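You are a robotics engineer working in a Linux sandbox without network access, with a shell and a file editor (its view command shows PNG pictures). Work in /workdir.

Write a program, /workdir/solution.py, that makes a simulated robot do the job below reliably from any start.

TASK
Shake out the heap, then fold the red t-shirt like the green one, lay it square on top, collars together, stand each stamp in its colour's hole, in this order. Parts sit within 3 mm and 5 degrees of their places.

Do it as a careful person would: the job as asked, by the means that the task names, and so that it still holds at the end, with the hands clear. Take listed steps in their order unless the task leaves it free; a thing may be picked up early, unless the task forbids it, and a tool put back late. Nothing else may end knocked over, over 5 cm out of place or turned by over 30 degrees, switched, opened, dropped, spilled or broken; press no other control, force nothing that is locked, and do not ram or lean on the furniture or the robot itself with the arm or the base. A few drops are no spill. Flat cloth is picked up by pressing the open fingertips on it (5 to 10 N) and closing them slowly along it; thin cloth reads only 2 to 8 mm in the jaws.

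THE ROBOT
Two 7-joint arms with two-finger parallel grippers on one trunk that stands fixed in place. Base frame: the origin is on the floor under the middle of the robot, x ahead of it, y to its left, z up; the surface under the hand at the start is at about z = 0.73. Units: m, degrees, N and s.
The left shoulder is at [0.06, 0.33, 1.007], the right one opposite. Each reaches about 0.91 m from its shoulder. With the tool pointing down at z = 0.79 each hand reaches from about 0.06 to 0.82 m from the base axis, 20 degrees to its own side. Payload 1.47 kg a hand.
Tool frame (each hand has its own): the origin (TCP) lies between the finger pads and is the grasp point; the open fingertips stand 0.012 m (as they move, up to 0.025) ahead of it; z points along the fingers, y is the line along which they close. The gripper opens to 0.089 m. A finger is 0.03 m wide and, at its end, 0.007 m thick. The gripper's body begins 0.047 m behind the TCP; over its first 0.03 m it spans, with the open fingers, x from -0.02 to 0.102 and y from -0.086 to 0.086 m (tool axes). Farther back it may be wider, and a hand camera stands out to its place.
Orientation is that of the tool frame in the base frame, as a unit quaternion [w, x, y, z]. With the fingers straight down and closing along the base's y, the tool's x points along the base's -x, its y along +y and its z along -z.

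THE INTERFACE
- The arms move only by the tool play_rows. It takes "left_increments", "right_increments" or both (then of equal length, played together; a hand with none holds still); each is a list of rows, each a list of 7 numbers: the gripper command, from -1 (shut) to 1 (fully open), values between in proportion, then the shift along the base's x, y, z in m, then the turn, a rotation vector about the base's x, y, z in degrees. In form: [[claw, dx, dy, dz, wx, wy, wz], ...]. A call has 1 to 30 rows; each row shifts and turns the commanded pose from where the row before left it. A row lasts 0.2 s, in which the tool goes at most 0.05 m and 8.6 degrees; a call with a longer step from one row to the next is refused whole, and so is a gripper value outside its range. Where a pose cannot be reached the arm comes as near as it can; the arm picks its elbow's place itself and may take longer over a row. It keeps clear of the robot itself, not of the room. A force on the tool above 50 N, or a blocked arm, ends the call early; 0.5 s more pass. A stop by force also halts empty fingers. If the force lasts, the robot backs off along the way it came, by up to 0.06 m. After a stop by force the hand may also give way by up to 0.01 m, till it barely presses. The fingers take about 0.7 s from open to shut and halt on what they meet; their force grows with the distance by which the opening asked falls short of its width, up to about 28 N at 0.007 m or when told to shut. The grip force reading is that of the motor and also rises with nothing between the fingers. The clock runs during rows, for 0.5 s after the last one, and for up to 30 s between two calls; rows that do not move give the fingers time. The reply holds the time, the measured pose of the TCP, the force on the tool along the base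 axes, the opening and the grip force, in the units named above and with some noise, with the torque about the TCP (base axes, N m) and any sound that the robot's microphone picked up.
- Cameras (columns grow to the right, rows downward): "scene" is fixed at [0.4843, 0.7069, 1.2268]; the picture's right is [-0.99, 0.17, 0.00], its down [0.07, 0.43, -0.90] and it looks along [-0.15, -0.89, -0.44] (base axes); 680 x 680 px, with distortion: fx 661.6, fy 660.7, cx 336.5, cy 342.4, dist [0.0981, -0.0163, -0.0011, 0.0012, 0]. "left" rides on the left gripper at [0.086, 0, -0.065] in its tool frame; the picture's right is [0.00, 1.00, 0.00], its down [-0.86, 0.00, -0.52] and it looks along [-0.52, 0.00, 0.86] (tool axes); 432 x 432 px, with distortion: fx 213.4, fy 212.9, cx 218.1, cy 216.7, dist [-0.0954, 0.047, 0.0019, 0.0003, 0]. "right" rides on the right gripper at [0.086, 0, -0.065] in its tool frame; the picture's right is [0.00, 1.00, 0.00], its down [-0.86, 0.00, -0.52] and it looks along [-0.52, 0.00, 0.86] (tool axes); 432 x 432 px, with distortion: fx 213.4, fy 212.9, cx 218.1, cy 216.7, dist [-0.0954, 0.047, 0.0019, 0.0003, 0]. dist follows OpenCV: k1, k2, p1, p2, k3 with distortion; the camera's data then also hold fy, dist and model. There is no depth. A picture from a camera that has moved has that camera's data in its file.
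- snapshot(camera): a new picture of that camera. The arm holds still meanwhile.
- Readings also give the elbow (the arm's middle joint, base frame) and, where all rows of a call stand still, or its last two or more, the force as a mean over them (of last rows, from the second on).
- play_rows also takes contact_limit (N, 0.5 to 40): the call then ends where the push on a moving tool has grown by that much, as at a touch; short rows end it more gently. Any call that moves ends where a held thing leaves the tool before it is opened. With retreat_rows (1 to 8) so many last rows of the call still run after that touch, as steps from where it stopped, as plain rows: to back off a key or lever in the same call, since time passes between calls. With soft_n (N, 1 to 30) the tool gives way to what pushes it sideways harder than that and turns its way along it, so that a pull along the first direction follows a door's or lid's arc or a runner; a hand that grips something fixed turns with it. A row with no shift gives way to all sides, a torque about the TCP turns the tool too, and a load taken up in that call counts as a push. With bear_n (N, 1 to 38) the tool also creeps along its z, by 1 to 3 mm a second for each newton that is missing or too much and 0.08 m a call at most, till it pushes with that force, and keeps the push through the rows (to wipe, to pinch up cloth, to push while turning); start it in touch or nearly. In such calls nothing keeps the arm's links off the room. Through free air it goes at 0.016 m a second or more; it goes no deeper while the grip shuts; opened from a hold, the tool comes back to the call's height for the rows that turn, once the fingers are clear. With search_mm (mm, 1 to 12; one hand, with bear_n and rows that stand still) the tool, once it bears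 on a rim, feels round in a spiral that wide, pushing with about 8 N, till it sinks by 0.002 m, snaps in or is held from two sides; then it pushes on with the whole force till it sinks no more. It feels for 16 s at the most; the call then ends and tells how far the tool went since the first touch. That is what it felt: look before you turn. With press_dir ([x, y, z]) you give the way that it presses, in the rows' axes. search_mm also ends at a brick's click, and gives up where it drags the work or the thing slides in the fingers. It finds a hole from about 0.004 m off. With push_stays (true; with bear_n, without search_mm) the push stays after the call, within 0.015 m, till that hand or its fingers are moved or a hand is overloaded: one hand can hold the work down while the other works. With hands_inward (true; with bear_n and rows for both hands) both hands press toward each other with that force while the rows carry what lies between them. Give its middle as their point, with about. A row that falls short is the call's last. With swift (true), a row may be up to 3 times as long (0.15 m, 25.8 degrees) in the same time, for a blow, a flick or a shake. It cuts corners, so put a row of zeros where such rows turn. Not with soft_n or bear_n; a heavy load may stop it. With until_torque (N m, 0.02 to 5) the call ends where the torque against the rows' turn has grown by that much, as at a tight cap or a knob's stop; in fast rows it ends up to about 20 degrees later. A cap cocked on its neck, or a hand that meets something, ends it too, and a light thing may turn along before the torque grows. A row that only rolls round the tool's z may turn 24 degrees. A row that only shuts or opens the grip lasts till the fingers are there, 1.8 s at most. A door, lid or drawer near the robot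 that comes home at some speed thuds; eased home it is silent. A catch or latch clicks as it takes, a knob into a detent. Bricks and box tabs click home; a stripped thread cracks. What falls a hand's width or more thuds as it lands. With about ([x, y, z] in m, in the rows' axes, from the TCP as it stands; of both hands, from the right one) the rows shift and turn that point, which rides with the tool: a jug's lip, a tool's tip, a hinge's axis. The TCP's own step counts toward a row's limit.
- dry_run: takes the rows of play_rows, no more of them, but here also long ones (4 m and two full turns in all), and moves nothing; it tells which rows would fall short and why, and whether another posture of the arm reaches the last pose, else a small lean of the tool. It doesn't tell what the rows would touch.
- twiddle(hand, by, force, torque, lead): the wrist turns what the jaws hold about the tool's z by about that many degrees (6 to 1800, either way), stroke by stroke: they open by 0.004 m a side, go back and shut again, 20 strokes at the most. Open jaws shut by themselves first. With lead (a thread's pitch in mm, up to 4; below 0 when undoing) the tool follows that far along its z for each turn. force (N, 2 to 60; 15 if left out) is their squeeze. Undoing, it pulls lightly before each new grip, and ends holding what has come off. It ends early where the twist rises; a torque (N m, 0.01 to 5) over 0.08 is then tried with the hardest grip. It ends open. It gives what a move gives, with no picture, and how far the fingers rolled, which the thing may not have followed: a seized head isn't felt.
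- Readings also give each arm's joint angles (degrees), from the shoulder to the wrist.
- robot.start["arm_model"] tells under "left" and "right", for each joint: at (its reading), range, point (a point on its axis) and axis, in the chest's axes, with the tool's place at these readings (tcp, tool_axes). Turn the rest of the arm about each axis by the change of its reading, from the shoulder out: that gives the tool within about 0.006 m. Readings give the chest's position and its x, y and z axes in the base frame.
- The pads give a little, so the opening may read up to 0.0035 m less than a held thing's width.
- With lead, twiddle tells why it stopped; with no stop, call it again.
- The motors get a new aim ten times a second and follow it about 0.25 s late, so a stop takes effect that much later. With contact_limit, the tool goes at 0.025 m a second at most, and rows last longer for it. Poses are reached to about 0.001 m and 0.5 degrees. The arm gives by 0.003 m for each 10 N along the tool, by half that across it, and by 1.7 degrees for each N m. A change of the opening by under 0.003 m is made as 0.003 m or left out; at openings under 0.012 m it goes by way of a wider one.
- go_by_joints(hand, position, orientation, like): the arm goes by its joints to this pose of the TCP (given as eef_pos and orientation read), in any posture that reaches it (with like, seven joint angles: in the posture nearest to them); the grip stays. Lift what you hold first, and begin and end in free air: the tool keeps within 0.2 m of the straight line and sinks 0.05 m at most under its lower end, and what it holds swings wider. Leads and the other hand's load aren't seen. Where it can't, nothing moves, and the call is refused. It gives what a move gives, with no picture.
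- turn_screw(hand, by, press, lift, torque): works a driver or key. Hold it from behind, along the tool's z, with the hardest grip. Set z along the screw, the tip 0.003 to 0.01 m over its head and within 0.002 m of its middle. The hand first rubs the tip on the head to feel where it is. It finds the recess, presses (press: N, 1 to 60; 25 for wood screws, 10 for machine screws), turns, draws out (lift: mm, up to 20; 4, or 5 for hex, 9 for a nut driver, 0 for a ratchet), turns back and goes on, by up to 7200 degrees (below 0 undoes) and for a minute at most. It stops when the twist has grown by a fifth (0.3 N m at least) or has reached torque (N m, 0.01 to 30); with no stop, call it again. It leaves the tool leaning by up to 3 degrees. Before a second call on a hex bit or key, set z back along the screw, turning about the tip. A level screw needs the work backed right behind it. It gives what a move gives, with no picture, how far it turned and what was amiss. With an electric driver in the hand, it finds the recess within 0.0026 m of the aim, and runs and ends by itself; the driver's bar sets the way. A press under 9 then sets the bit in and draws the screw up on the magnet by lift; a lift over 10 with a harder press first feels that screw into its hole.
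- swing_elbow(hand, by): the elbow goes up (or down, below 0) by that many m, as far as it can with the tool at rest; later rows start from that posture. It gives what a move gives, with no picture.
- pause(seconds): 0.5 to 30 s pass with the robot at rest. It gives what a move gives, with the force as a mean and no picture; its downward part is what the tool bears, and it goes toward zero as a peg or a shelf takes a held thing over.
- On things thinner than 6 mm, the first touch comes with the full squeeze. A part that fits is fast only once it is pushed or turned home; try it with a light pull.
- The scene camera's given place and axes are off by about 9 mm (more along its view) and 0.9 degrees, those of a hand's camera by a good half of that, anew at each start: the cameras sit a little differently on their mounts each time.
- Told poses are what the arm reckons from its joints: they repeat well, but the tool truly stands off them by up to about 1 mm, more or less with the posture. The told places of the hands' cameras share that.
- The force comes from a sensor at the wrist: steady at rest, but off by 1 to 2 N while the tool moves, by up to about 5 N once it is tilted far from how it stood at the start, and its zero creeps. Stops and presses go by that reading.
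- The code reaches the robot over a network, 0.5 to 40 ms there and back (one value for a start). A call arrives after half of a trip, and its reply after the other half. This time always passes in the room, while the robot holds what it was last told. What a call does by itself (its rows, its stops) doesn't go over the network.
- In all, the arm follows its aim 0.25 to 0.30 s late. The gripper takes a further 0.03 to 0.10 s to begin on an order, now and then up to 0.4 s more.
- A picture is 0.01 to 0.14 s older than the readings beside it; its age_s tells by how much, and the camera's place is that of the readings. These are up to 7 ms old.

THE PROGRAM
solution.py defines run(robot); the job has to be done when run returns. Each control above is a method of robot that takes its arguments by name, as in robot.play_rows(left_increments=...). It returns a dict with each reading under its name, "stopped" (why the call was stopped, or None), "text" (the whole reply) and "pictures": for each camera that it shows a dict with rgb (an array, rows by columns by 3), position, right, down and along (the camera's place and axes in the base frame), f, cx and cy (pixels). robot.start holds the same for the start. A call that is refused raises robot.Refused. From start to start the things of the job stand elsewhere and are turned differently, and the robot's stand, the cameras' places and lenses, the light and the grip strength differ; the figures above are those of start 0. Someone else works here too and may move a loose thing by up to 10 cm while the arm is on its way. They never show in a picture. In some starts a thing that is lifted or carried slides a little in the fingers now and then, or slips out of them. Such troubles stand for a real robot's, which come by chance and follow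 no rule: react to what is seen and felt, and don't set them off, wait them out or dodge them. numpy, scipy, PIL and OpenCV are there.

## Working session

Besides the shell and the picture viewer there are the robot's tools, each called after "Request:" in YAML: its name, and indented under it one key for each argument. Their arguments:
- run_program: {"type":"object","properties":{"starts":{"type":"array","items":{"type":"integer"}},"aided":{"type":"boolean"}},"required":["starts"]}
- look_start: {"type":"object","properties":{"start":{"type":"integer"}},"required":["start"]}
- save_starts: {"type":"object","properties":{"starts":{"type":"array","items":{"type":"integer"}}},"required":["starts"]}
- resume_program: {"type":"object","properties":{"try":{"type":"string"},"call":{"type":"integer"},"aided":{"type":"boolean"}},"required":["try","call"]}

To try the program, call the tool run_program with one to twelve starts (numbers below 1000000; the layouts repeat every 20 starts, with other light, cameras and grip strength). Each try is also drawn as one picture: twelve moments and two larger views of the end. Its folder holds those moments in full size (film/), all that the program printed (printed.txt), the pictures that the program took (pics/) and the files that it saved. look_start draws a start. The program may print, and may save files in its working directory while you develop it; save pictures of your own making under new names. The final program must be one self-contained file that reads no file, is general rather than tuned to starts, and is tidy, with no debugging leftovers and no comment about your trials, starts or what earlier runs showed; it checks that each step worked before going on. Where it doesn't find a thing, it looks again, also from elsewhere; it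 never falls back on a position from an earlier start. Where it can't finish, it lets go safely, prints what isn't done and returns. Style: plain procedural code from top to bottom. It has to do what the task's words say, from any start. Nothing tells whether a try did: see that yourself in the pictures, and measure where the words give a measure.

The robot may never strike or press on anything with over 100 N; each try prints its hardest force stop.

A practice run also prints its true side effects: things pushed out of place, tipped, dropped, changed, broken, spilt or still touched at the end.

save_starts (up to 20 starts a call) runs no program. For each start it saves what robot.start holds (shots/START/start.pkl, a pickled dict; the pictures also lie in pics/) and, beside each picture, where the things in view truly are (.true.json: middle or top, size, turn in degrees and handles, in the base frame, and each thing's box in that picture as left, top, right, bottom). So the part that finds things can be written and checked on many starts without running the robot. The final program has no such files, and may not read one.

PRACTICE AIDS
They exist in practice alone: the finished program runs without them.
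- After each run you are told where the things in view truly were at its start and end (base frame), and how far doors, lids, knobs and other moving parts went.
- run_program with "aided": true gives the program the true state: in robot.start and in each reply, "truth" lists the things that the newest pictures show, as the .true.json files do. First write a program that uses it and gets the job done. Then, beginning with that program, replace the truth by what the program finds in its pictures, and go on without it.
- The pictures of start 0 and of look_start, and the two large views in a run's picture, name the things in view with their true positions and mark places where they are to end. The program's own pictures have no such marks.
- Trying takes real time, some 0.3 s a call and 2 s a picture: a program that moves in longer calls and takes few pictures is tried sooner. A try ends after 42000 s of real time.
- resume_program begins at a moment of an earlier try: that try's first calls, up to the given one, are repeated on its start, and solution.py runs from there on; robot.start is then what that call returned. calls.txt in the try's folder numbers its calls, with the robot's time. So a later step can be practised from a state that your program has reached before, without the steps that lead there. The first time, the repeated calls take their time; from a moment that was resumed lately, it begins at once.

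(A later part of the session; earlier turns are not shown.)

```bash
cd /workdir; cat src/b_motion.py; cat src/g_main.py; cat dev/wrap.py dev/film.py dev/ids.py dev/m_full.py
```

```text
# ---------------------------------------------------------------- moving

def at(xy=None, z=None, yaw=None, lean=None, width=None):
    """A hand's state; what is left out stays as it was."""
    s = np.full(7, np.nan)
    for place, value in ((slice(0, 2), xy), (2, z), (3, yaw), (slice(4, 6), lean), (6, width)):
        if value is not None:
            s[place] = value
    return s


def filled(first, *changes):
    """The states that follow from a first one by a series of changes."""
    states = [first]
    for change in changes:
        states.append(np.where(np.isnan(change), states[-1], change))
    return np.array(states)


def frame(s):
    lean = Rotation.from_rotvec(s[..., [5, 4, 4]] * [1, -1, 0], degrees=True)
    return (lean * Rotation.from_rotvec(s[..., 3:4] * [0, 0, 1], degrees=True)).as_matrix() @ DOWN


def reading(hand, name):
    return np.array(state['reply'][hand + '_' + name], float)


def tool_axes(hand):
    return Rotation.from_quat(np.roll(reading(hand, 'orientation'), -1)).as_matrix()


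def measured(hand, near):
    """The state that the hand reads, with the opening and the nearest yaw of `near`."""
    axes = tool_axes(hand)
    lean = unit(axes[:2, 2]) * np.degrees(np.arccos(np.clip(-axes[2, 2], -1, 1)))
    level = Rotation.from_rotvec([-lean[1], lean[0], 0], degrees=True).apply(axes[:, 0])
    return np.array([*reading(hand, 'eef_pos'), near[3] + wrap(angle(-level) - near[3]), *lean, near[6]])


def call(name, **arguments):
    state['reply'] = getattr(state['robot'], name)(**arguments)
    return state['reply']


def go(*legs, **options):
    """Moves along straight legs, each {hand: state}; tells whether the end was reached.

    A leg may also give its least number of `rows`, or the longest `step` of a row.
    """
    hands = [h for h in HANDS if any(h in leg for leg in legs)]
    track = {h: [state['aim'][h]] for h in hands}
    for leg in legs:
        ends = {h: filled(track[h][-1], leg.get(h, at())) for h in hands}
        step = leg.get('step', 0.048)
        need = max(max(length((b - a)[:3]) / step, length((b - a)[3:6]) / (160 * max(step, 0.048))) for a, b in ends.values())
        rows = max(leg.get('rows', 1), int(np.ceil(need)))
        for h, (a, b) in ends.items():
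            track[h] += list(np.linspace(a, b, rows + 1)[1:])
    for first in range(0, len(track[hands[0]]) - 1, 30):
        part = {h: np.array(track[h][first:first + 31]) for h in hands}
        rows = {}
        for h, s in part.items():
            turns = Rotation.from_matrix(frame(s[1:]) @ frame(s[:-1]).transpose(0, 2, 1)).as_rotvec(degrees=True)
            rows[h + '_increments'] = np.c_[np.clip(2 * s[1:, 6] / WIDE - 1, -1, 1), np.diff(s[:, :3], axis=0), turns].tolist()
        reply = call('play_rows', **rows, **options)
        short = bool(reply['stopped']) or 'out of reach' in reply['text']
        for h, s in part.items():
            nearest = s[np.argmin(length(s[:, :3] - reading(h, 'eef_pos')))]
            state['aim'][h] = measured(h, nearest) if short else s[-1]
        if short:
            return False
    return True


def shoulder(hand):
    return np.array(state['model'][hand]['point'][0]) + state['chest']


def reach_lean(hand, xy, z):
    """The least lean, away from the shoulder or toward it, at which the arm reaches a place with ease."""
    away = np.asarray(xy) - shoulder(hand)[:2]
    leans = np.arange(-30.0, 65.0)
    cos, sin = heading(leans).T
    out = length(away) - 0.076 * cos - 0.247 * sin
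    wrist = np.hypot(out, z - shoulder(hand)[2] + 0.247 * cos - 0.076 * sin)
    return unit(away) * leans[np.argmin(np.maximum(wrist - 0.61, 0) + np.maximum(0.16 - out, 0) + 1e-5 * np.abs(leans))]


# ---------------------------------------------------------------- choosing postures

TOOL_BALLS = np.array([[0, 0, -0.25], [0, 0, -0.17], [0, 0, -0.10], [0, 0.045, -0.06], [0, -0.045, -0.06], [0.085, 0, -0.075], [0, 0, 0]])
BALL_RADII = np.array([0.08, 0.065, 0.06, 0.08, 0.06, 0.05, 0.05, 0.045, 0.045, 0.042, 0.03, 0.03, 0.027, 0.025])
ELBOW_TO_WALL = 0.16
ELBOW_TILTS = np.array([(0, 0), (90, 20), (90, 33), (90, 48), (-90, -20), (-90, -33), (-90, -48), (-90, 15), (90, -33), (-90, 33)])


def arm_pose(hand, joints):
    """For many sets of joint angles: the TCP, the tool's axes and each joint's point and axis."""
    model = state['model'][hand]
    axes, origin = np.tile(np.eye(3), (len(joints), 1, 1)), np.tile(state['chest'], (len(joints), 1))
    points, directions = [], []
    for point, axis, change in zip(np.array(model['point']), np.array(model['axis']), (joints - model['at']).T):
        points.append(axes @ point + origin)
        directions.append(axes @ axis)
        axes = axes @ Rotation.from_rotvec(np.outer(change, axis), degrees=True).as_matrix()
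        origin = points[-1] - axes @ point
    return axes @ model['tcp'] + origin, axes @ np.array(model['tool_axes']).T, np.stack(points, 1), np.stack(directions, 1)


def step_toward(hand, joints, states):
    """One least-norm step of the joints toward the states, as the robot's own solver takes it."""
    tcp, axes, points, directions = arm_pose(hand, joints)
    jacobian = np.concatenate([np.cross(directions, tcp[:, None] - points), directions], 2)
    error = np.c_[states[:, :3] - tcp, Rotation.from_matrix(frame(states) @ axes.transpose(0, 2, 1)).as_rotvec()]
    push = np.linalg.solve(jacobian.transpose(0, 2, 1) @ jacobian + 1e-4 * np.eye(6), error[..., None])
    return joints + np.clip(np.degrees(jacobian @ push)[..., 0], -30, 30)


def arm_balls(hand, joints):
    """Balls that cover the arm, and the room (m) left to the wall, the robot's own parts and the arm's limits."""
    tcp, axes, points, directions = arm_pose(hand, joints)
    top, elbow, wrist = points[:, 1], points[:, 3], points[:, 5]
    links = np.stack([(top + elbow) / 2, elbow, elbow - 0.06 * directions[:, 3], (2 * elbow + wrist) / 3, (elbow + 2 * wrist) / 3,
                      wrist - 0.045 * directions[:, 5], wrist + 0.045 * directions[:, 5]], 1)
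    balls = np.concatenate([links, tcp[:, None] + TOOL_BALLS @ axes.transpose(0, 2, 1)], 1)
    low, high = np.array(state['model'][hand]['range']).T
    return balls, np.min([(balls[..., 1] - BALL_RADII).min(1) - state['wall'],
                          0.5 * (elbow[:, 1] - state['wall'] - ELBOW_TO_WALL),
                          (length(balls[..., :2]) - BALL_RADII).min(1),
                          (length(balls[:, 9:, :2] - shoulder(hand)[:2]) - BALL_RADII[9:]).min(1) - 0.06,
                          0.002 * np.minimum(joints - low, high - joints).min(1),
                          0.655 - length(wrist - top)], 0)


def way_home(hand, s):
    """The changes that lift a hand clear of the table and bring it home."""
    return at(z=max(s[2], TABLE + 0.13)), at(HOME[hand][:2], HOME[hand][2], lean=(0, 0), width=WIDE)


def rehearse(hand, ways):
    """Follows each way and the way home with the arm's model, from several postures at its first state.

    Gives for each trial: the way's number, the first posture, the balls along it and the least room.
    """
    number = np.repeat(np.arange(len(ways)), len(ELBOW_TILTS))
    states = np.array([np.r_[way, filled(way[-1], *way_home(hand, way[-1]))[1:]] for way in ways])[number]
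    side = 1 if hand == 'right' else -1
    bearing = angle(states[0, 0, :2] - shoulder(hand)[:2])
    swivel, tilt = np.tile(ELBOW_TILTS, (len(ways), 1)).T
    joints = np.tile([0.0, 0, 0, 105, 0, 85, 0], (len(states), 1))
    joints[:, 0], joints[:, 1], joints[:, 2] = side * bearing + swivel, tilt, -swivel
    joints[:, 6] = side * wrap(bearing + 180 - states[:, 0, 3])
    for rounds in range(16):
        joints[:, 1] = np.where((tilt != 0) & (rounds < 12), tilt, joints[:, 1])
        joints = step_toward(hand, joints, states[:, 0])
    first, now = joints, reading(hand, 'joint angles')
    room = np.min([arm_balls(hand, now + (first - now) * share)[1] + 0.03 * (1 - share) for share in (0.25, 0.5, 0.75, 1.0)], 0)
    track = []
    for a, b in zip(states.transpose(1, 0, 2), states.transpose(1, 0, 2)[1:]):
        steps = int(max(length((b - a)[:, :3]).max() / 0.1, length((b - a)[:, 3:6]).max() / 24)) + 1
        for quarter in np.array_split(np.linspace(a, b, 4 * steps + 1)[1:], 4):
            for between in quarter:
                before, joints = joints, step_toward(hand, joints, between)
                balls, free = arm_balls(hand, joints)
                singular = np.hypot(np.sin(np.radians(joints[:, 1])), np.cos(np.radians(joints[:, 2])))
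                room = np.min([room, free, 0.005 * (20 - np.abs(joints - before).max(1)), 0.15 * (singular - 0.25)], 0)
            track.append(balls)
    return number, first, np.stack(track, 1), room


def best_plan(ways, costs=None):
    """Of each hand's possible ways (rows of states, all equally long) the roomiest set.

    Gives its room and {hand: (way, first posture)}; a hand without ways keeps still.
    """
    trials = {}
    for h in HANDS:
        if h in ways:
            number, first, balls, room = rehearse(h, ways[h])
            worth = np.minimum(room, 0.04) + 0.05 * room - 2e-5 * np.abs(first - reading(h, 'joint angles'))[:, :3].max(1)
            worth -= np.asarray(costs[h])[number] if costs else 0
            ranks = np.argsort(np.argsort(-worth.reshape(-1, len(ELBOW_TILTS)), 1), 1).ravel()
            keep = np.argsort(0.01 * ranks - worth)[:40 if len(ways) == 2 else 300]
            trials[h] = number[keep], first[keep], balls[keep], room[keep], worth[keep]
        else:
            trials[h] = None, None, arm_balls(h, reading(h, 'joint angles')[None])[0][None], np.ones(1), np.zeros(1)
    left, right = trials['left'], trials['right']
    apart = length(left[2][:, None, :, :, None] - right[2][None, :, :, None]) - BALL_RADII - BALL_RADII[:, None]
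    apart = apart.min((2, 3, 4))
    worth = left[4][:, None] + right[4] + np.minimum(apart, 0.04) + 0.05 * apart
    picks = dict(zip(HANDS, np.unravel_index(np.argmax(worth), worth.shape)))
    room = min(apart[picks['left'], picks['right']], *(trials[h][3][picks[h]] for h in HANDS))
    state['worth'] = worth.max()
    return room, {h: (np.array(ways[h][trials[h][0][picks[h]]]), trials[h][1][picks[h]]) for h in ways}


def from_home(hand, *changes):
    """A way that begins at the hand's home, already turned to its first yaw."""
    return filled(at(HOME[hand][:2], HOME[hand][2], changes[0][3], (0, 0), state['aim'][hand][6]), *changes)


def take_posture(hand, s, joints):
    try:
        reply = call('go_by_joints', hand=hand, position=s[:3].tolist(), like=joints.tolist(),
                     orientation=np.roll(Rotation.from_matrix(frame(s)).as_quat(), 1).tolist())
    except state['robot'].Refused:
        return False
    s = np.r_[s[:6], state['aim'][hand][6]]
    state['aim'][hand] = measured(hand, s) if reply['stopped'] else s
    return not reply['stopped']


def begin_plan(plan):
    return all(take_posture(h, way[0], joints) for h, (way, joints) in plan.items())


def go_home(*hands):
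    go(*[dict(zip(hands, changes)) for changes in zip(*[way_home(h, state['aim'][h]) for h in hands])])




# ---------------------------------------------------------------- the job

def get_ready(robot):
    """Brings both hands home, finds the tray and the wall and sets the cameras right."""
    start = robot.start
    state.update(robot=robot, reply=start, model=start['arm_model'], chest=np.array(start['chest position']),
                 mount={h: np.zeros(6) for h in HANDS}, white={}, grips=[], began=time.time())
    state['aim'] = {h: measured(h, at(yaw=0, width=WIDE)) for h in HANDS}
    state['wall'] = shoulder('right')[1] - 0.15
    for hand, side in zip(HANDS, (-1, 1)):
        unwind = 40 * side * np.sign(reading(hand, 'joint angles')[6])
        go({hand: at(HOME[hand][:2], HOME[hand][2], state['aim'][hand][3] + unwind)})
    for hand in HANDS[::-1]:
        if not any(('rings' in state and tries == 0 or find_tray()) and calibrate(hand) for tries in range(3)):
            return False
    state['wall'] = find_wall()
    note('wall', state['wall'])
    return True


# ================= development only
import pickle as _pickle
np.set_printoptions(precision=4, suppress=True, linewidth=250)
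def note(*a):
    with open('log.txt', 'a') as f:
        print('  *', *[round(v, 4) if isinstance(v, float) else v for v in a], file=f)
class Logged:
    def __init__(s, robot):
        s.robot, s.start, s.Refused, s.n, s.t, s.truth = robot, robot.start, robot.Refused, 0, robot.start.get('t', 0), {}
        s.keep(robot.start)
        note('began', time.time())
    def keep(s, r):
        for th in r.get('truth', []):
            s.truth[th['name']] = th
    def __getattr__(s, name):
        def f(**kw):
            t = time.time()
            try:
                r = getattr(s.robot, name)(**kw)
            except s.Refused as e:
                note('REFUSED', name, e); raise
            s.n += 1
            s.keep(r)
            with open('calls.pkl', 'ab') as o:
                _pickle.dump((name, kw, {k: v for k, v in r.items() if k != 'pictures'}, {k: state.get(k) for k in ('mount', 'white', 'wall', 'rings')}), o)
            with open('log.txt', 'a') as o:
                if 't' in r:
                    n = max([len(v) for k, v in kw.items() if k.endswith('increments')] + [0])
                    print('#%d %s n=%d t=%.1f dt=%.1f real=%.0f' % (s.n, name, n, r['t'], r['t'] - s.t, time.time() - t),
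                          *[f"| {h[0]} {np.array(r[h+'_eef_pos'])} w={r[h+'_width']} F={r[h+'_force']} J={np.round(r[h+'_joint angles']).astype(int).tolist()}"
                            for h in HANDS if kw.get('hand') == h or h + '_increments' in kw], file=o)
                    s.t = r['t']
                    for line in r['text'].split('\n'):
                        if not line.startswith(('t:', 'left_', 'right_', 'chest', 'left joints allow', 'right joints allow')):
                            print('   >', line, file=o)
                else:
                    print('#%d SNAP %s' % (s.n, kw.get('camera')), file=o)
            return r
        return f
def guarded(job, robot):
    import traceback
    robot = Logged(robot)
    try:
        job(robot)
    except Exception:
        note('CRASH', traceback.format_exc()); print('CRASH', traceback.format_exc()[-300:])
    note('ended', time.time())
def peek(tag, *cameras):
    for camera in cameras or ('scene',):
        note('PEEK', tag)
        state['robot'].snapshot(camera=camera)
_let_go, _go, _shake, _by, _see, _pile, _fold = let_go, go, shake, by_its_end, see_shirt, see_pile, fold_side
def let_go(onward):
    peek('held')
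    _let_go(onward)
def shake(hands, direction):
    done = _shake(hands, direction)
    peek('hang')
    return done
def go(*legs, **options):
    if state.get('film') and len(legs) > 4 and all(holding(h) for h in HANDS):
        cuts = [0] + [c for c in state['film'] if c < len(legs)] + [len(legs)]
        for a, b in zip(cuts, cuts[1:]):
            if not _go(*legs[a:b], **options):
                return False
            if b < len(legs):
                peek('way', 'scene', 'left')
        return True
    return _go(*legs, **options)
def by_its_end(shirt, pose, stations, goal, bed):
    state['film'] = FILM.get(len(stations))
    done = _by(shirt, pose, stations, goal, bed)
    state['film'] = None
    return done
def truth():
    t = state['robot'].truth.get('red t-shirt')
    note('TRUE', t and {k: v for k, v in t.items() if k not in ('name', 'box')})
def see_shirt():
    shirt = _see()
    note('SEEN', 'shirt'); truth()
    return shirt
def see_pile(tint):
    pile = _pile(tint)
    note('SEEN', tint); truth()
    return pile
IDS = {0: [0.3886, 0.0458, 1.0585, 0.3454, -0.3074, 0.9993], 1: [0.389, 0.043, 1.0975, 0.3915, -0.2467, 1.0209], 2: [0.3879, 0.0538, 1.0764, 0.3965, -0.3292, 1.0828], 3: [0.3856, 0.0679, 1.095, 0.4252, -0.3401, 1.0687], 4: [0.4532, 0.0911, 1.0097, 0.4329, -0.3128, 1.0463], 5: [0.3885, 0.0482, 1.0696, 0.3614, -0.3307, 1.0962], 6: [0.3895, 0.0411, 1.0727, 0.4519, -0.364, 1.0583], 7: [0.4598, 0.0507, 1.0012, 0.3957, -0.2399, 1.0878], 8: [0.4965, 0.0817, 0.989, 0.4352, -0.3103, 1.0589], 9: [0.4596, 0.0535, 1.0159, 0.4474, -0.4115, 1.0535], 10: [0.4573, 0.0714, 1.0444, 0.3926, -0.2449, 1.0711], 11: [0.3881, 0.0495, 1.0962, 0.4063, -0.3463, 1.0261], 12: [0.3902, 0.0356, 1.0975, 0.4439, -0.3675, 0.9922], 13: [0.4546, -0.0864, 1.0095, 0.3798, -0.5429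, 1.0961], 14: [0.462, 0.0205, 1.097, 0.411, -0.3662, 1.0807], 15: [0.4436, 0.1321, 1.015, 0.4038, -0.2278, 1.0848], 16: [0.4513, 0.1027, 1.0211, 0.4144, -0.3021, 1.0583], 17: [0.4627, 0.0111, 1.0053, 0.3567, -0.3656, 1.0957], 18: [0.3899, 0.0323, 1.0977, 0.3737, -0.2731, 1.0704], 19: [0.3848, 0.0726, 1.0887, 0.377, -0.2687, 1.0864]}
def which(robot):
    v = np.array(list(robot.start['left_eef_pos']) + list(robot.start['right_eef_pos']))
    return min(IDS, key=lambda k: np.linalg.norm(v - IDS[k]))
FILM = {12: (7, 9), 7: (3,), 10: (7,)}
LANES = [11, 12, 14, 15, 16, 17, 18, 19, 0, 1, 4, 13]
def job(robot):
    i = LANES.index(which(robot))
    P.update(way='AF'[i % 2], fold_hold=0.5 if i % 4 < 2 else 1.0, top_closing=45 * (i % 3 == 2), attempts=9)
    note('P', P)
    if get_ready(robot):
        done = fold_shirt()
        print('shirt', done)
        if done:
            print('missing', stand_stamps())
def run(robot):
    guarded(job, robot)
```

```bash
cd /workdir; cat src/c_see.py; cat src/f_stamps.py
```

```text
# ---------------------------------------------------------------- seeing

def snapshot(hand):
    picture = dict(state['robot'].snapshot(camera=hand)['pictures'][hand])
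    picture['told'] = np.array(picture['position']), np.array([picture['right'], picture['down'], picture['along']])
    picture['white'] = state['white'].get(hand)
    return corrected(picture, state['mount'][hand])


def corrected(picture, mount):
    """The picture with its camera put right by a shift (m) and a turn (rad) in the camera's axes."""
    place, axes = picture['told']
    return dict(picture, place=place + mount[:3] @ axes, axes=Rotation.from_rotvec(mount[3:]).as_matrix() @ axes)


def project(picture, xy, z):
    """The pixels (column, row) at which places show; far off the picture where they can't."""
    xy = np.asarray(xy, float)
    seen = (np.concatenate([xy, np.broadcast_to(z, xy.shape[:-1])[..., None]], -1) - picture['place']) @ picture['axes'].T
    depth = np.maximum(seen[..., 2], 1e-3)
    x, y = seen[..., 0] / depth, seen[..., 1] / depth
    k1, k2, p1, p2, k3 = picture['dist']
    r2 = x * x + y * y
    gain = 1 + r2 * (k1 + r2 * (k2 + r2 * k3))
    u = picture['cx'] + picture['f'] * (x * gain + 2 * p1 * x * y + p2 * (r2 + 2 * x * x))
    v = picture['cy'] + picture['fy'] * (y * gain + p1 * (r2 + 2 * y * y) + 2 * p2 * x * y)
    return np.where((r2 < 3)[..., None], np.stack([u, v], -1), -1e4)


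def unproject(picture, pixels, z):
    """The places at height z that pixels show."""
    lens = np.array([[picture['f'], 0, picture['cx']], [0, picture['fy'], picture['cy']], [0, 0, 1]])
    flat = cv2.undistortPoints(np.asarray(pixels, float).reshape(-1, 1, 2), lens, np.array(picture['dist'], float))[:, 0]
    rays = np.c_[flat, np.ones(len(flat))] @ picture['axes']
    return picture['place'][:2] + rays[:, :2] * (z - picture['place'][2]) / rays[:, 2:]


def colours_at(picture, xy, z):
    """The colours that a picture shows at a two-dimensional array of places."""
    pixels = project(picture, xy, z).astype(np.float32)
    return cv2.remap(picture['rgb'].astype(np.float32), pixels[..., 0], pixels[..., 1], cv2.INTER_LINEAR)


def grid(low, high, step):
    return np.stack(np.meshgrid(np.arange(low[0], high[0], step), np.arange(low[1], high[1], step), indexing='ij'), -1)


def leanings(rgb, white):
    """How far each colour departs from the table's toward each of the tints."""
    balanced = np.asarray(rgb) / white + 0.01
    return (balanced / balanced.sum(-1, keepdims=True) - WOOD) @ (TINTS - WOOD).T / length(TINTS - WOOD)


def dye(picture, places, z, colour):
    """How strongly (0 to 1) a picture shows a colour at each of the places."""
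    toward = leanings(colours_at(picture, places, z), picture['white'])
    own = toward[..., COLOURS.index(colour)]
    return np.clip(own / 0.1 - 0.5, 0, 1) * (own == toward.max(-1))


def shows(picture, places, z, colour):
    return dye(picture, places, z, colour) > 0.55


def patches(mask):
    """The connected parts of a mask, the largest first."""
    count, labels, stats, _ = cv2.connectedComponentsWithStats(mask.astype(np.uint8))
    return [labels == 1 + k for k in np.argsort(-stats[1:, cv2.CC_STAT_AREA])[:12]]


def ring_scores(picture, around, span, step, blur):
    """For the places near a place: how much whiter it is just outside a ring about them than inside it."""
    reach = step * round(0.025 / step)
    off = (length(grid((-reach, -reach), (reach + step / 2,) * 2, step)) - RING_RADIUS) / blur
    edge = off * np.exp(-off ** 2 / 2) * (off < (reach - RING_RADIUS) / blur)
    edge /= np.where(edge > 0, edge[edge > 0].sum(), -edge[edge < 0].sum())
    places = grid(np.array(around) - span - reach, np.array(around) + span + reach, step)
    view = colours_at(picture, places, STRIP_Z)
    scores = cv2.filter2D(np.sqrt(view.min(-1) / max(np.percentile(view.min(-1), 98), 1)), -1, edge)
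    scores[cv2.erode(view.max(-1), np.ones(edge.shape)) == 0] = 0
    inner = slice(len(edge) // 2, -(len(edge) // 2))
    return places[inner, inner], scores[inner, inner]


def ring_near(picture, guess):
    """The middle of the coloured ring that lies on white near a place, or None."""
    places, scores = ring_scores(picture, guess, 0.012, 0.0004, 0.0012)
    weights = np.maximum(scores - 0.85 * scores.max(), 0) + 1e-12
    middle = np.average(places.reshape(-1, 2), 0, weights.ravel())
    rays = np.array([RING_RADIUS - 0.003, RING_RADIUS + 0.003])[:, None, None] * heading(np.arange(0, 360, 2))
    inside, outside = colours_at(picture, middle + rays, STRIP_Z).min(-1).reshape(2, 18, 10).mean(-1)
    return middle if np.sum(outside > 1.15 * inside + 1) >= 15 else None


def find_rings(picture, around, span):
    """The row of six rings near a place: {colour: middle} and the strip's white, or None."""
    step = 0.002
    places, scores = ring_scores(picture, around, span, step, 0.002)
    peaks = np.argwhere((scores == cv2.dilate(scores, np.ones((11, 11)))) & (scores > 0.05))
    best, row = 0.05, None
    for a in peaks:
        for b in peaks[np.abs(length(peaks - a) * step / (5 * RING_PITCH) - 1) < 0.09]:
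            cells = np.linspace(a, b, 6)
            weakest = map_coordinates(scores, cells.T, order=1).min()
            if weakest > best:
                best, row = weakest, places[0, 0] + cells * step
    if row is None or sum(ring_near(picture, middle) is not None for middle in row) < 4:
        return None
    between = (row[1:] + row[:-1])[:, None] / 2 + np.outer((-0.014, 0.014), heading(angle(row[-1] - row[0]) + 90))
    white = np.median(colours_at(picture, between, STRIP_Z), (0, 1))
    tints = np.median(colours_at(picture, row[:, None] + 0.016 * heading(np.arange(0, 360, 20)), STRIP_Z), 1)
    order = linear_sum_assignment(leanings(tints, white).T[:6], maximize=True)[1]
    return dict(zip(COLOURS, row[order])), white


def look(hand, target, z, distance, turn=0):
    """A picture of a place from above, past the fingers, or None.

    The hand is turned by `turn` from the arm's easiest yaw, as far as the arm allows.
    """
    away = unit(np.asarray(target) - shoulder(hand)[:2])
    sight = np.array([-np.sin(np.radians(15)), 0, np.cos(np.radians(15))])
    ways, costs = [], []
    for extra in (0, -20, 20, -45, 45):
        for lean in (0, -12, 12, 24, 36):
            yaw = angle(away) + 180 + turn + extra
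            s = at((0, 0), 0, yaw, lean * away - 15 * heading(yaw), WIDE)
            s[:3] = np.r_[target, z] - frame(s) @ (distance * sight + CAMERA)
            ways.append(from_home(hand, s))
            costs.append(2e-4 * abs(extra) + 5e-4 * abs(lean))
    room, plan = best_plan({hand: ways}, {hand: costs})
    note('look', hand, target, room, plan[hand][0][1], plan[hand][1].round())
    if room < -0.01 or not begin_plan(plan):
        return None
    go({hand: plan[hand][0][1]}, {'rows': 2})
    picture = snapshot(hand)
    go_home(hand)
    return picture


def strip_middle():
    return np.mean(list(state['rings'].values()), 0)


def tray_pose():
    """The tray's middle, and the direction of its row of holes from purple to red."""
    row = angle(state['rings']['red'] - state['rings']['purple'])
    return np.r_[strip_middle() + 0.117 * heading(row - 90), row]


def find_tray():
    """Looks for the tray's row of rings, from one place after another."""
    targets = [(0.42, -0.22), (0.42, -0.05), (0.60, -0.22), (0.35, -0.30), (0.55, 0.10)]
    for target in ([strip_middle()] if 'rings' in state else []) + targets:
        picture = look('right', target, STRIP_Z, 0.42)
        found = picture and find_rings(picture, target, 0.35)
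        if found:
            rings, state['white']['right'] = found
            for colour, guess in rings.items():
                middle = ring_near(picture, guess)
                rings[colour] = guess if middle is None else middle
            state['rings'] = rings
            return dict(picture, white=found[1])
    return None


def beside_tray():
    """The middle of the table's part beyond the tray, where the stamps wait."""
    return strip_middle() + (0.24, -0.13)


def find_wall():
    """The y at which the table ends on the right."""
    picture = look('right', beside_tray(), TABLE, 0.42)
    if picture is None:
        return state['wall']
    places = grid(beside_tray() - (0.08, 0.45), beside_tray() + (0.08, 0), 0.002)
    view = colours_at(picture, places, TABLE) / picture['white']
    return places[0, np.argmax(np.mean(view[..., 0] > 1.18 * view[..., 2], 0) > 0.5), 1]


def calibrate(hand):
    """Finds how a hand's camera truly sits, from the rings as seen from several sides."""
    sightings = []
    for aside, distance, turn in ((0.02, 0.52, 0), (0, 0.25, -90), (0, 0.25, 90), (0.16, 0.36, -30), (-0.14, 0.36, -30)):
        picture = look(hand, strip_middle() + (0, aside), STRIP_Z, distance, turn if hand == 'right' else -turn)
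        found = picture and find_rings(picture, strip_middle(), 0.25)
        if found:
            state['white'][hand] = found[1]
            middles = [ring_near(picture, guess) for guess in found[0].values()]
            sightings += [(picture, k, project(picture, middle, STRIP_Z)) for k, middle in enumerate(middles) if middle is not None]
    if len(sightings) < 20:
        return False

    def errors(guess):
        off = [project(corrected(picture, guess[:6]), guess[6 + 2 * k:8 + 2 * k], STRIP_Z) - pixel for picture, k, pixel in sightings]
        return np.r_[np.ravel(off), 0.4 * guess[:6] / np.repeat([0.005, 0.008], 3)]

    fit = least_squares(errors, np.r_[state['mount'][hand], np.ravel(list(state['rings'].values()))], x_scale=0.001)
    note('calibrate', hand, len(sightings), fit.x[:6], np.std(fit.fun), fit.x[6:8], fit.x[-2:])
    if np.std(fit.fun) > 0.8:
        return False
    state['mount'][hand] = fit.x[:6]
    state['rings'] = dict(zip(COLOURS, fit.x[6:].reshape(6, 2)))
    return True




# ---------------------------------------------------------------- the stamps
#
# A stamp is (place, axis): where its middle is, and the direction from its foot to its knob.

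PROFILE = np.array([(0.005, 0.0105), (0.038, 0.011), (0.042, 0.009), (0.048, 0.011), (0.053, 0.011), (0.059, 0.0065)])
UP = np.array([0, 0, 1.0])
CARRY_Z = TABLE + 0.13
STANDING_Z = TABLE + 0.052
LYING_Z = TABLE + 0.027


def match_stamp(picture, colour, place, axis):
    """How well a picture shows a stamp with this axis near a place, and just where."""
    z, step, reach = TABLE + (STAMP_HEIGHT / 2 if axis[2] else STAMP_RADIUS), 0.0005, 0.012
    circle = heading(np.arange(0, 360, 15)) @ np.linalg.svd([axis])[2][1:]
    surface = (PROFILE[:, :1, None] - STAMP_HEIGHT / 2) * axis + PROFILE[:, 1:, None] * circle
    for _ in range(2):
        rays = np.r_[place, z] + surface - picture['place']
        shadow = picture['place'][:2] + rays[..., :2] * (z - picture['place'][2]) / rays[..., 2:]
        low, high = shadow.min((0, 1)) - 0.005, shadow.max((0, 1)) + 0.005
        inside = np.zeros(grid(low, high, step).shape[:2], np.uint8)
        for part in np.round(8 * (np.concatenate([shadow[:-1], shadow[1:]], 1) - low)[..., ::-1] / step).astype(np.int32):
            cv2.fillConvexPoly(inside, cv2.convexHull(part), 1, shift=3)
        outside = cv2.dilate(inside, cv2.getStructuringElement(cv2.MORPH_ELLIPSE, (15, 15))) - inside
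        view = dye(picture, grid(low - reach, high + reach, step), z, colour)
        scores = cv2.matchTemplate(np.float32(view), np.float32(inside / inside.sum() - outside / outside.sum()), cv2.TM_CCORR)
        place = place - reach + step * np.argwhere(scores > scores.max() - 0.02).mean(0)
    return scores.max(), place, axis


def stamp_in(picture, colour, around, span):
    """The stamp of a colour that stands or lies near a place; or None."""
    places = grid(np.array(around) - span, np.array(around) + span, CELL)
    matches = []
    for patch in patches(shows(picture, places, TABLE + 0.02, colour)):
        points = places[patch]
        on_strip = np.all(np.abs(local(tray_pose(), points.mean(0)) - (-0.117, 0)) < (0.015, 0.14))
        if 0.0002 < len(points) * CELL ** 2 < 0.003 and not on_strip:
            line = np.r_[np.linalg.eigh(np.cov(points.T))[1][:, 1], 0]
            matches += [match_stamp(picture, colour, points.mean(0), axis) for axis in (UP, line, -line)]
    best = max(matches, key=lambda match: match[0] + 0.03 * match[2][2], default=(0,))
    note('match', colour, [round(float(m[0]), 2) for m in matches])
    return best[1:] if best[0] > 0.4 else None


def find_stamps(colours):
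    """The stamps of these colours that are on the table."""
    found = {}
    for shift in ((0, 0), (0, 0.14), (0.08, -0.08), (-0.2, 0.3), (0.12, 0.3)):
        picture = look('right', beside_tray() + shift, TABLE, 0.42)
        for colour in colours if picture else ():
            found[colour] = found.get(colour) or stamp_in(picture, colour, beside_tray() + shift, 0.25)
        if all(map(found.get, colours)):
            break
    for colour, stamp in found.items():
        picture = stamp and not stamp[1][2] and look('right', stamp[0], TABLE, 0.2)
        found[colour] = picture and stamp_in(picture, colour, stamp[0], 0.06) or stamp
    return {colour: stamp for colour, stamp in found.items() if stamp}


def in_its_hole(picture, colour):
    """Tells whether a hole shows its ring's colour, and about as brightly."""
    places = state['rings'][colour] + np.array([0.003, 0.006, 0.016])[:, None, None] * heading(np.arange(0, 360, 20))
    brightness = np.median(colours_at(picture, places, STRIP_Z).max(-1), 1)
    return shows(picture, places[:2], STRIP_Z, colour).mean() > 0.5 and brightness[0] > 0.7 * brightness[2]


def sight_in():
    """Takes out what is left of the right camera's offset, from a ring as seen from two opposite sides."""
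    hole, row = state['rings']['yellow'], tray_pose()[2]
    ways = [from_home('right', at(hole, CARRY_Z - 0.02, yaw), at(yaw=yaw + turn)) for yaw in (row, row + 180) for turn in (-180, 180)]
    room, plan = best_plan({'right': ways})
    sightings = []
    if room > 0 and begin_plan(plan):
        for s in plan['right'][0][1:]:
            picture = go({'right': s}, {'rows': 2}) and snapshot('right')
            sightings.append(ring_near(picture, hole) if picture else None)
        note('sight in', room, sightings)
        if all(seen is not None for seen in sightings):
            state['mount']['right'][:3] += picture['axes'] @ np.r_[(sightings[0] - sightings[1]) / 2, 0]
    go_home('right')


def crowding(place, yaw, half_width, obstacles):
    """The cost of how near the open fingers come to other things."""
    beyond = np.abs(local((*place, yaw), obstacles)) - (half_width, 0.017)
    return 3 * max(0.012 - length(np.maximum(beyond, 0)).min(initial=1), 0)


def stamp_way(place, low, yaw, tilt, width, goal, goal_low, goal_yaw, goal_tilt):
    """Home, in sight of the stamp, over it, at it, up again, round the tray's corner, over the goal and at the goal."""
    goal_yaw = yaw + wrap(goal_yaw - yaw)
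    start, end = local(tray_pose(), np.array([place, goal]))
    corner, beside = placed(tray_pose(), [(min(start[0], -0.19), min(start[1], 0.23)), (min(end[0], -0.19), end[1])])
    sight = at(place - 0.04 * (tilt > -20) * heading(yaw), STANDING_Z + 0.055, yaw, min(tilt, 0) * heading(yaw), width)
    return from_home('right', sight, at(place, lean=tilt * heading(yaw)), at(z=low), at(z=CARRY_Z), at(corner),
                     at(beside, None, goal_yaw, goal_tilt * heading(goal_yaw)), at(goal), at(z=goal_low))


def take_stamp(colour, stamp, ways, costs):
    """Grips a stamp and carries it over the goal of the best of the ways; gives that way, or None."""
    tried = np.array([s[3] for s in state['grips'] if length(s[:2] - stamp[0]) < 0.02])
    costs = [cost + 2e-5 * abs(way[-1, 3] - way[0, 3]) + 0.01 * np.sum(np.abs(wrap(way[0, 3] - tried)) < 25) for way, cost in zip(ways, costs)]
    room, plan = best_plan({'right': ways}, {'right': costs})
    way = plan['right'][0][1:]
    state['grips'].append(way[2].copy())
    note('stamp', colour, stamp, room, way[1], way[-1], plan['right'][1].round())
    if room < -0.01 or not begin_plan(plan) or not go({'right': at(way[0, :2], CARRY_Z + 0.03, None, way[0, 4:6], way[0, 6])}, {'right': way[0]}, {'rows': 2}):
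        return None
    seen = stamp_in(snapshot('right'), colour, stamp[0], 0.06)
    note('close look', seen)
    if seen is None or length(seen[0] - stamp[0]) > 0.012 or abs(seen[1] @ stamp[1]) < 0.97:
        return None
    way[1:4, :2] += seen[0] - stamp[0]
    if go({'right': way[1]}) and go({'right': way[2], 'step': 0.02}, contact_limit=5) and go({'right': at(width=0)}):
        carry = [{'right': np.r_[s[:6], 0], 'step': 0.035} for s in way[3:-1]]
        if abs(reading('right', 'width') - 2 * STAMP_RADIUS) < 0.005 or abs(reading('right', 'width') - STAMP_HEIGHT) < 0.005:
            if go(*carry, {'rows': 2}) and holding('right'):
                return way
    if holding('right'):
        put_back(way)
    return None


def lower_stamp(z):
    """Lowers the held stamp till it touches; gives how far over the expected height the hand then is."""
    go({'right': at(z=z + 0.03)})
    go({'right': at(z=z - 0.008), 'step': 0.005}, contact_limit=3)
    return reading('right', 'eef_pos')[2] - z


def release_stamp():
    go({'right': at(width=reading('right', 'width') + 0.016), 'rows': 3}, {'rows': 2}, {'right': at(z=CARRY_Z), 'step': 0.03})


def put_back(way):
    if state['aim']['right'][2] > STANDING_Z + 0.002:
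        back = way[3:-1][:1 + np.argmin(length(way[3:-1, :2] - state['aim']['right'][:2]))][::-1]
        if go({'right': at(z=CARRY_Z)}, *[{'right': np.r_[s[:6], 0], 'step': 0.035} for s in back]):
            lower_stamp(way[2, 2])
    release_stamp()


def free_place():
    return placed(tray_pose(), (-0.27, 0.14))


def raise_stamp(colour, stamp, obstacles):
    """Brings a fallen stamp a step on: to the free table with its knob toward the arm, and there upright."""
    place, line = stamp[0], angle(stamp[1])
    free = free_place()
    inward_yaw = angle(shoulder('right')[:2] - free) + 25
    if length(place - free) < 0.06 and abs(wrap(line - inward_yaw)) < 30:
        goals = [(placed(tray_pose(), spot), line + turn) for spot in ((-0.27, 0.06), (-0.35, 0.07), (-0.23, -0.02)) for turn in range(-150, 180, 30)]
        ways = [stamp_way(place + 0.011 * heading(line), LYING_Z, line, -60, 0.04, goal, TABLE + 0.039, yaw, 30) for goal, yaw in goals]
        costs = [max(0.13 - length(obstacles - goal).min(initial=1), 0) for goal, _ in goals]
    else:
        obstacles = np.r_[obstacles, placed(tray_pose(), along(0.145 * np.array([(1, 1), (1, -1), (-1, -1), (-1, 1), (1, 1)])))]
        grips = [(place + shift * heading(line + turn), line + turn, width, tilt) for turn, width in ((0, 0.036), (180, 0.036), (90, 0.072), (-90, 0.072))
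                 for shift in (0, -0.008, 0.008) for tilt in (0, -15, 15)]
        ways = [stamp_way(spot, LYING_Z + 2e-4 * abs(tilt), yaw, tilt, width, free, LYING_Z, yaw - line + inward_yaw, tilt) for spot, yaw, width, tilt in grips]
        costs = [crowding(spot, yaw, width / 2 + 0.015, obstacles) + 0.2 * width + 0.3 * length(spot - place) + 2e-4 * abs(tilt) for spot, yaw, width, tilt in grips]
    way = take_stamp(colour, stamp, ways, costs)
    if way is not None:
        note('set down', lower_stamp(way[-1, 2]))
        release_stamp()
    return way is not None


def seat_stamp(colour, stamp, obstacles):
    """Stands an upright stamp in its hole; tells whether it went straight in."""
    hole, row = state['rings'][colour], tray_pose()[2]
    grips = [(yaw, tilt, end) for yaw in range(0, 360, 15) for tilt in (0, -12, 12, -24, 24) for end in (row, row + 180)]
    ways = [stamp_way(stamp[0], STANDING_Z, yaw, tilt, 0.044, hole, STANDING_Z + 0.004, end, tilt) for yaw, tilt, end in grips]
    way = take_stamp(colour, stamp, ways, [crowding(stamp[0], yaw, 0.036, obstacles) + 3e-5 * tilt ** 2 for yaw, tilt, _ in grips])
    if way is None:
        return False
    picture = snapshot('right')
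    seen = ring_near(picture, hole)
    note('hole', hole, seen)
    if seen is None or shows(picture, seen + 0.016 * heading(np.arange(0, 360, 20))[None], STRIP_Z, colour).mean() < 0.5:
        put_back(way)
        return False
    state['rings'] = {name: ring + seen - hole for name, ring in state['rings'].items()}
    go({'right': at(seen, way[-1, 2] + 0.03)}, {'rows': 2})
    note('off', reading('right', 'eef_pos')[:2] - seen)
    go({'right': at(2 * seen - reading('right', 'eef_pos')[:2])})
    over = lower_stamp(way[-1, 2])
    note('depth', over)
    straight_in = over < 0.004
    if not straight_in:
        search = {'search_mm': 6} if over > 0.016 else {}
        call('play_rows', right_increments=[[-1, 0, 0, 0, 0, 0, 0]] * 6, bear_n=8, press_dir=[0, 0, -1], **search)
        state['aim']['right'] = measured('right', state['aim']['right'])
        over = reading('right', 'eef_pos')[2] - way[-1, 2]
        note('depth', over)
    if over > 0.008:
        put_back(way)
    else:
        release_stamp()
    return straight_in


def stand_stamps():
    """Stands the stamps in their holes, from the near end of the row on; gives the colours that are still out."""
    missing, failures = COLOURS[::-1], []
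    for attempt in range(24):
        picture = find_tray()
        if picture is None:
            break
        missing = [colour for colour in COLOURS[::-1] if not in_its_hole(picture, colour)]
        stamps = find_stamps(missing) if missing else {}
        note('stamps', missing, stamps)
        if not stamps:
            break
        if attempt == 0:
            sight_in()
        rank = {colour: failures.count(colour) // 2 + (0 if axis[2] else 0.1 + length(place - free_place())) for colour, (place, axis) in stamps.items()}
        for colour in sorted(rank, key=rank.get):
            stamp = stamps.pop(colour)
            circle = STAMP_RADIUS * heading(np.arange(0, 360, 30))
            obstacles = np.reshape([place + shift * axis[:2] + circle for place, axis in stamps.values() for shift in (-0.017, 0.017)], (-1, 2))
            done = seat_stamp(colour, stamp, obstacles) if stamp[1][2] else raise_stamp(colour, stamp, obstacles)
            go_home('right')
            if not done:
                failures.append(colour)
            if not done or not stamp[1][2]:
                break
    return missing
```

```bash
cd /workdir; ls runs | tail -30; for f in tmp/c1.py tmp/c2.py tmp/c4.py tmp/c9.py dev/crep.py; do echo "## $f"; cat $f; done
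```

```text
010_start29
010_start30
010_start32
010_start34
010_start53
010_start8
011_start0
011_start1
011_start10
011_start13
011_start2
011_start3
011_start4
011_start5
011_start6
011_start7
011_start8
011_start9
012_start11
012_start12
012_start14
012_start15
012_start16
012_start17
012_start18
012_start19
012_start20
012_start21
012_start24
012_start33
## tmp/c1.py
import sys; sys.path.insert(0,'/workdir/dev')
from crep import *
run=sys.argv[1]; size=int(sys.argv[2]); rows=[]
for spec in sys.argv[3:]:
    k,n=map(int,spec.split('#')); d=f'runs/{run}_start{k}'; S=shots(d); ev=events(d)
    i=[e[0] for e in ev].index(n); j=i-1
    while not ev[j][1].startswith('seen'): j-=1
    row=[]
    for m,lab in ev[j:i+1]:
        if lab.startswith('seen'):
            c=np.array(S[m]['truth']['red t-shirt']['centre'][:2]); row.append(topview(S[m],f'{k}#{m} '+lab[11:],c,0.33)[0])
        else:
            im=bgr(S[m]['rgb']); cv2.putText(im,lab[5:],(3,24),0,0.85,(0,255,255),2); row.append(im)
    rows.append(row)
sheet(rows,'tmp/a.png',size)
## tmp/c2.py
import sys; sys.path.insert(0,'/workdir/dev')
from crep import *
import pickle
data=[]
for d in sorted(glob.glob('runs/%s_start*'%sys.argv[1]),key=lambda d:int(d.split('start')[1])):
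    k=int(d.split('start')[1]); S=shots(d); last=None
    for n,lab in events(d):
        if not lab.startswith('seen shirt') or lab.endswith('X'): continue
        p=S[n]; t=p['truth']['red t-shirt']
        sh=garment(p,t['centre'][:2],0.734,'red')
        data.append(dict(k=k,n=n,lab=lab[11:],shirt=sh,t=t,p=p))
pickle.dump(data,open('tmp/states%s.pkl'%sys.argv[1],'wb')); print(len(data))
## tmp/c4.py
import sys; sys.path.insert(0,'/workdir/dev')
from crep import *
data=pickle.load(open('tmp/states011.pkl','rb')); ims=[]
CORNER=np.array([(0.04,0),HEM,(0.159,0.15)]); COLLAR=np.r_[[(0.12,0.404)],HALF[6:],HALF[-2:5:-1]*(-1,1),[(-0.12,0.404)]]
for e in data:
    sh=e['shirt']; A=len(sh['cloth'])*CELL**2
    if not eval(sys.argv[1]): continue
    t=time.time(); pose=fit_pattern(sh)
    im,pix=topview(e['p'],'%d#%d %s'%(e['k'],e['n'],e['lab'][:4]),sh['cloth'].mean(0),0.3)
    cv2.polylines(im,[pix(placed(pose,OUTLINE))],True,(160,160,160))
    for c in (CORNER,CORNER*(-1,1),COLLAR):
        q,m=fit_part(sh,pose,c); cv2.polylines(im,[pix(placed(q,c))],False,(0,255,0) if m<0.003 else (0,200,255) if m<0.005 else (255,0,255),1)
        cv2.putText(im,'%.1f'%(m*1000),tuple(pix(placed(q,c.mean(0)[None]*0.8+0.2*CHEST))[0]-(20,0)),0,0.7,(255,255,255),2)
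    share=np.mean(np.abs(distance_to(OUTLINE)(local(pose,sh['rim'])))<0.008)
    cv2.putText(im,'A=%.3f s=%.2f p=%d'%(A,share,len(sh['print'])),(3,390),0,0.8,(0,255,255),2); ims.append(im)
print(len(ims),time.time()-t)
sheet([ims[i:i+6] for i in range(0,len(ims),6)],'tmp/a.png',320)
## tmp/c9.py
"""All pictures from the last fold on: c9.py RUN size cols lanes"""
import sys; sys.path.insert(0,'/workdir/dev')
from crep import *
run=sys.argv[1]; size=int(sys.argv[2]); cols=int(sys.argv[3]); ims=[]
for k in sys.argv[4:]:
    d=f'runs/{run}_start{k}'; S=shots(d); ev=events(d)
    j=max(i for i,e in enumerate(ev) if e[1].startswith('seen shirt fold'))
    for m,lab in ev[j:]:
        if lab.startswith('seen green'): continue
        if lab.startswith('seen'):
            c=np.array(S[m]['truth']['red t-shirt']['centre'][:2]); red='seen red' in lab
            ims.append(topview(S[m],f'{k}#{m} '+lab[5:].replace('shirt ',''),c,0.17 if red else 0.26,0.766 if red else 0.74,0.0008 if red else 0.0012)[0])
        else:
            im=bgr(S[m]['rgb'])
            if 'scene' in lab: im=im[130:560,150:580].copy()
            cv2.putText(im,f'{k}#{m} '+lab[5:],(3,24),0,0.7,(0,255,255),2); ims.append(im)
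sheet([ims[i:i+cols] for i in range(0,len(ims),cols)],'tmp/a.png',size)
## dev/crep.py
"""Sheet of the shirt as seen after each step: crep.py RUN size first last lanes..."""
import sys, re; sys.path.insert(0,'/workdir/dev')
from off import *
def events(d):
    out, last, step, tag = [], None, 'heap', None
    for line in open(d + '/log.txt'):
        m = re.match(r'#(\d+) SNAP (\w+)', line)
        if m:
            last = int(m[1])
            if tag: out.append((last, 'peek ' + tag + ' ' + m[2])); tag = None
        elif '* PEEK' in line: tag = line.split()[2]
        elif '* STEP' in line: w = line.split(); step = w[2] + ('' if w[3] == 'True' else ' X')
        elif '* SEEN' in line: out.append((last, 'seen ' + line.split()[2] + ' ' + step)); step = '?'
    return out
def topview(p, label, centre, half=0.33, z=0.734, res=0.0015, marks=True):
    lo, hi = np.array(centre) - half, np.array(centre) + half
    im = bgr(colours_at(p, grid(lo, hi, res), z))[::-1, ::-1].copy()
    pix = lambda q: np.round(np.c_[(hi[1] - q[:, 1]) / res, (hi[0] - q[:, 0]) / res]).astype(np.int32)
    t = p['truth'].get('red t-shirt')
    if t and marks and 'own_corners' in t:
        for q, c in zip(pix(np.array(t['own_corners'] + [t['neck']])), [(255, 255, 0)] * 2 + [(0, 255, 0)] * 2 + [(255, 0, 0)]): cv2.circle(im, tuple(q), 4, c, -1)
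        label += ' %.0f%%' % (100 * t['lies_open'])
    cv2.putText(im, label, (3, 24), 0, 0.85, (0, 255, 255), 2)
    return im, pix
if __name__ == '__main__':
    run, size, a, b = sys.argv[1], *map(int, sys.argv[2:5]); rows = []
    for k in sys.argv[5:]:
        d = f'runs/{run}_start{k}'; S = shots(d); ev = [e for e in events(d) if e[1].startswith('seen shirt')]
        rows.append([topview(S[n], f'{k}#{n} ' + lab[11:], (0.49, 0.27 - 0.15 * (int(k) % 20 == 13)), 0.36)[0] for n, lab in ev[a:b]])
    sheet(rows, 'tmp/a.png', size)
```

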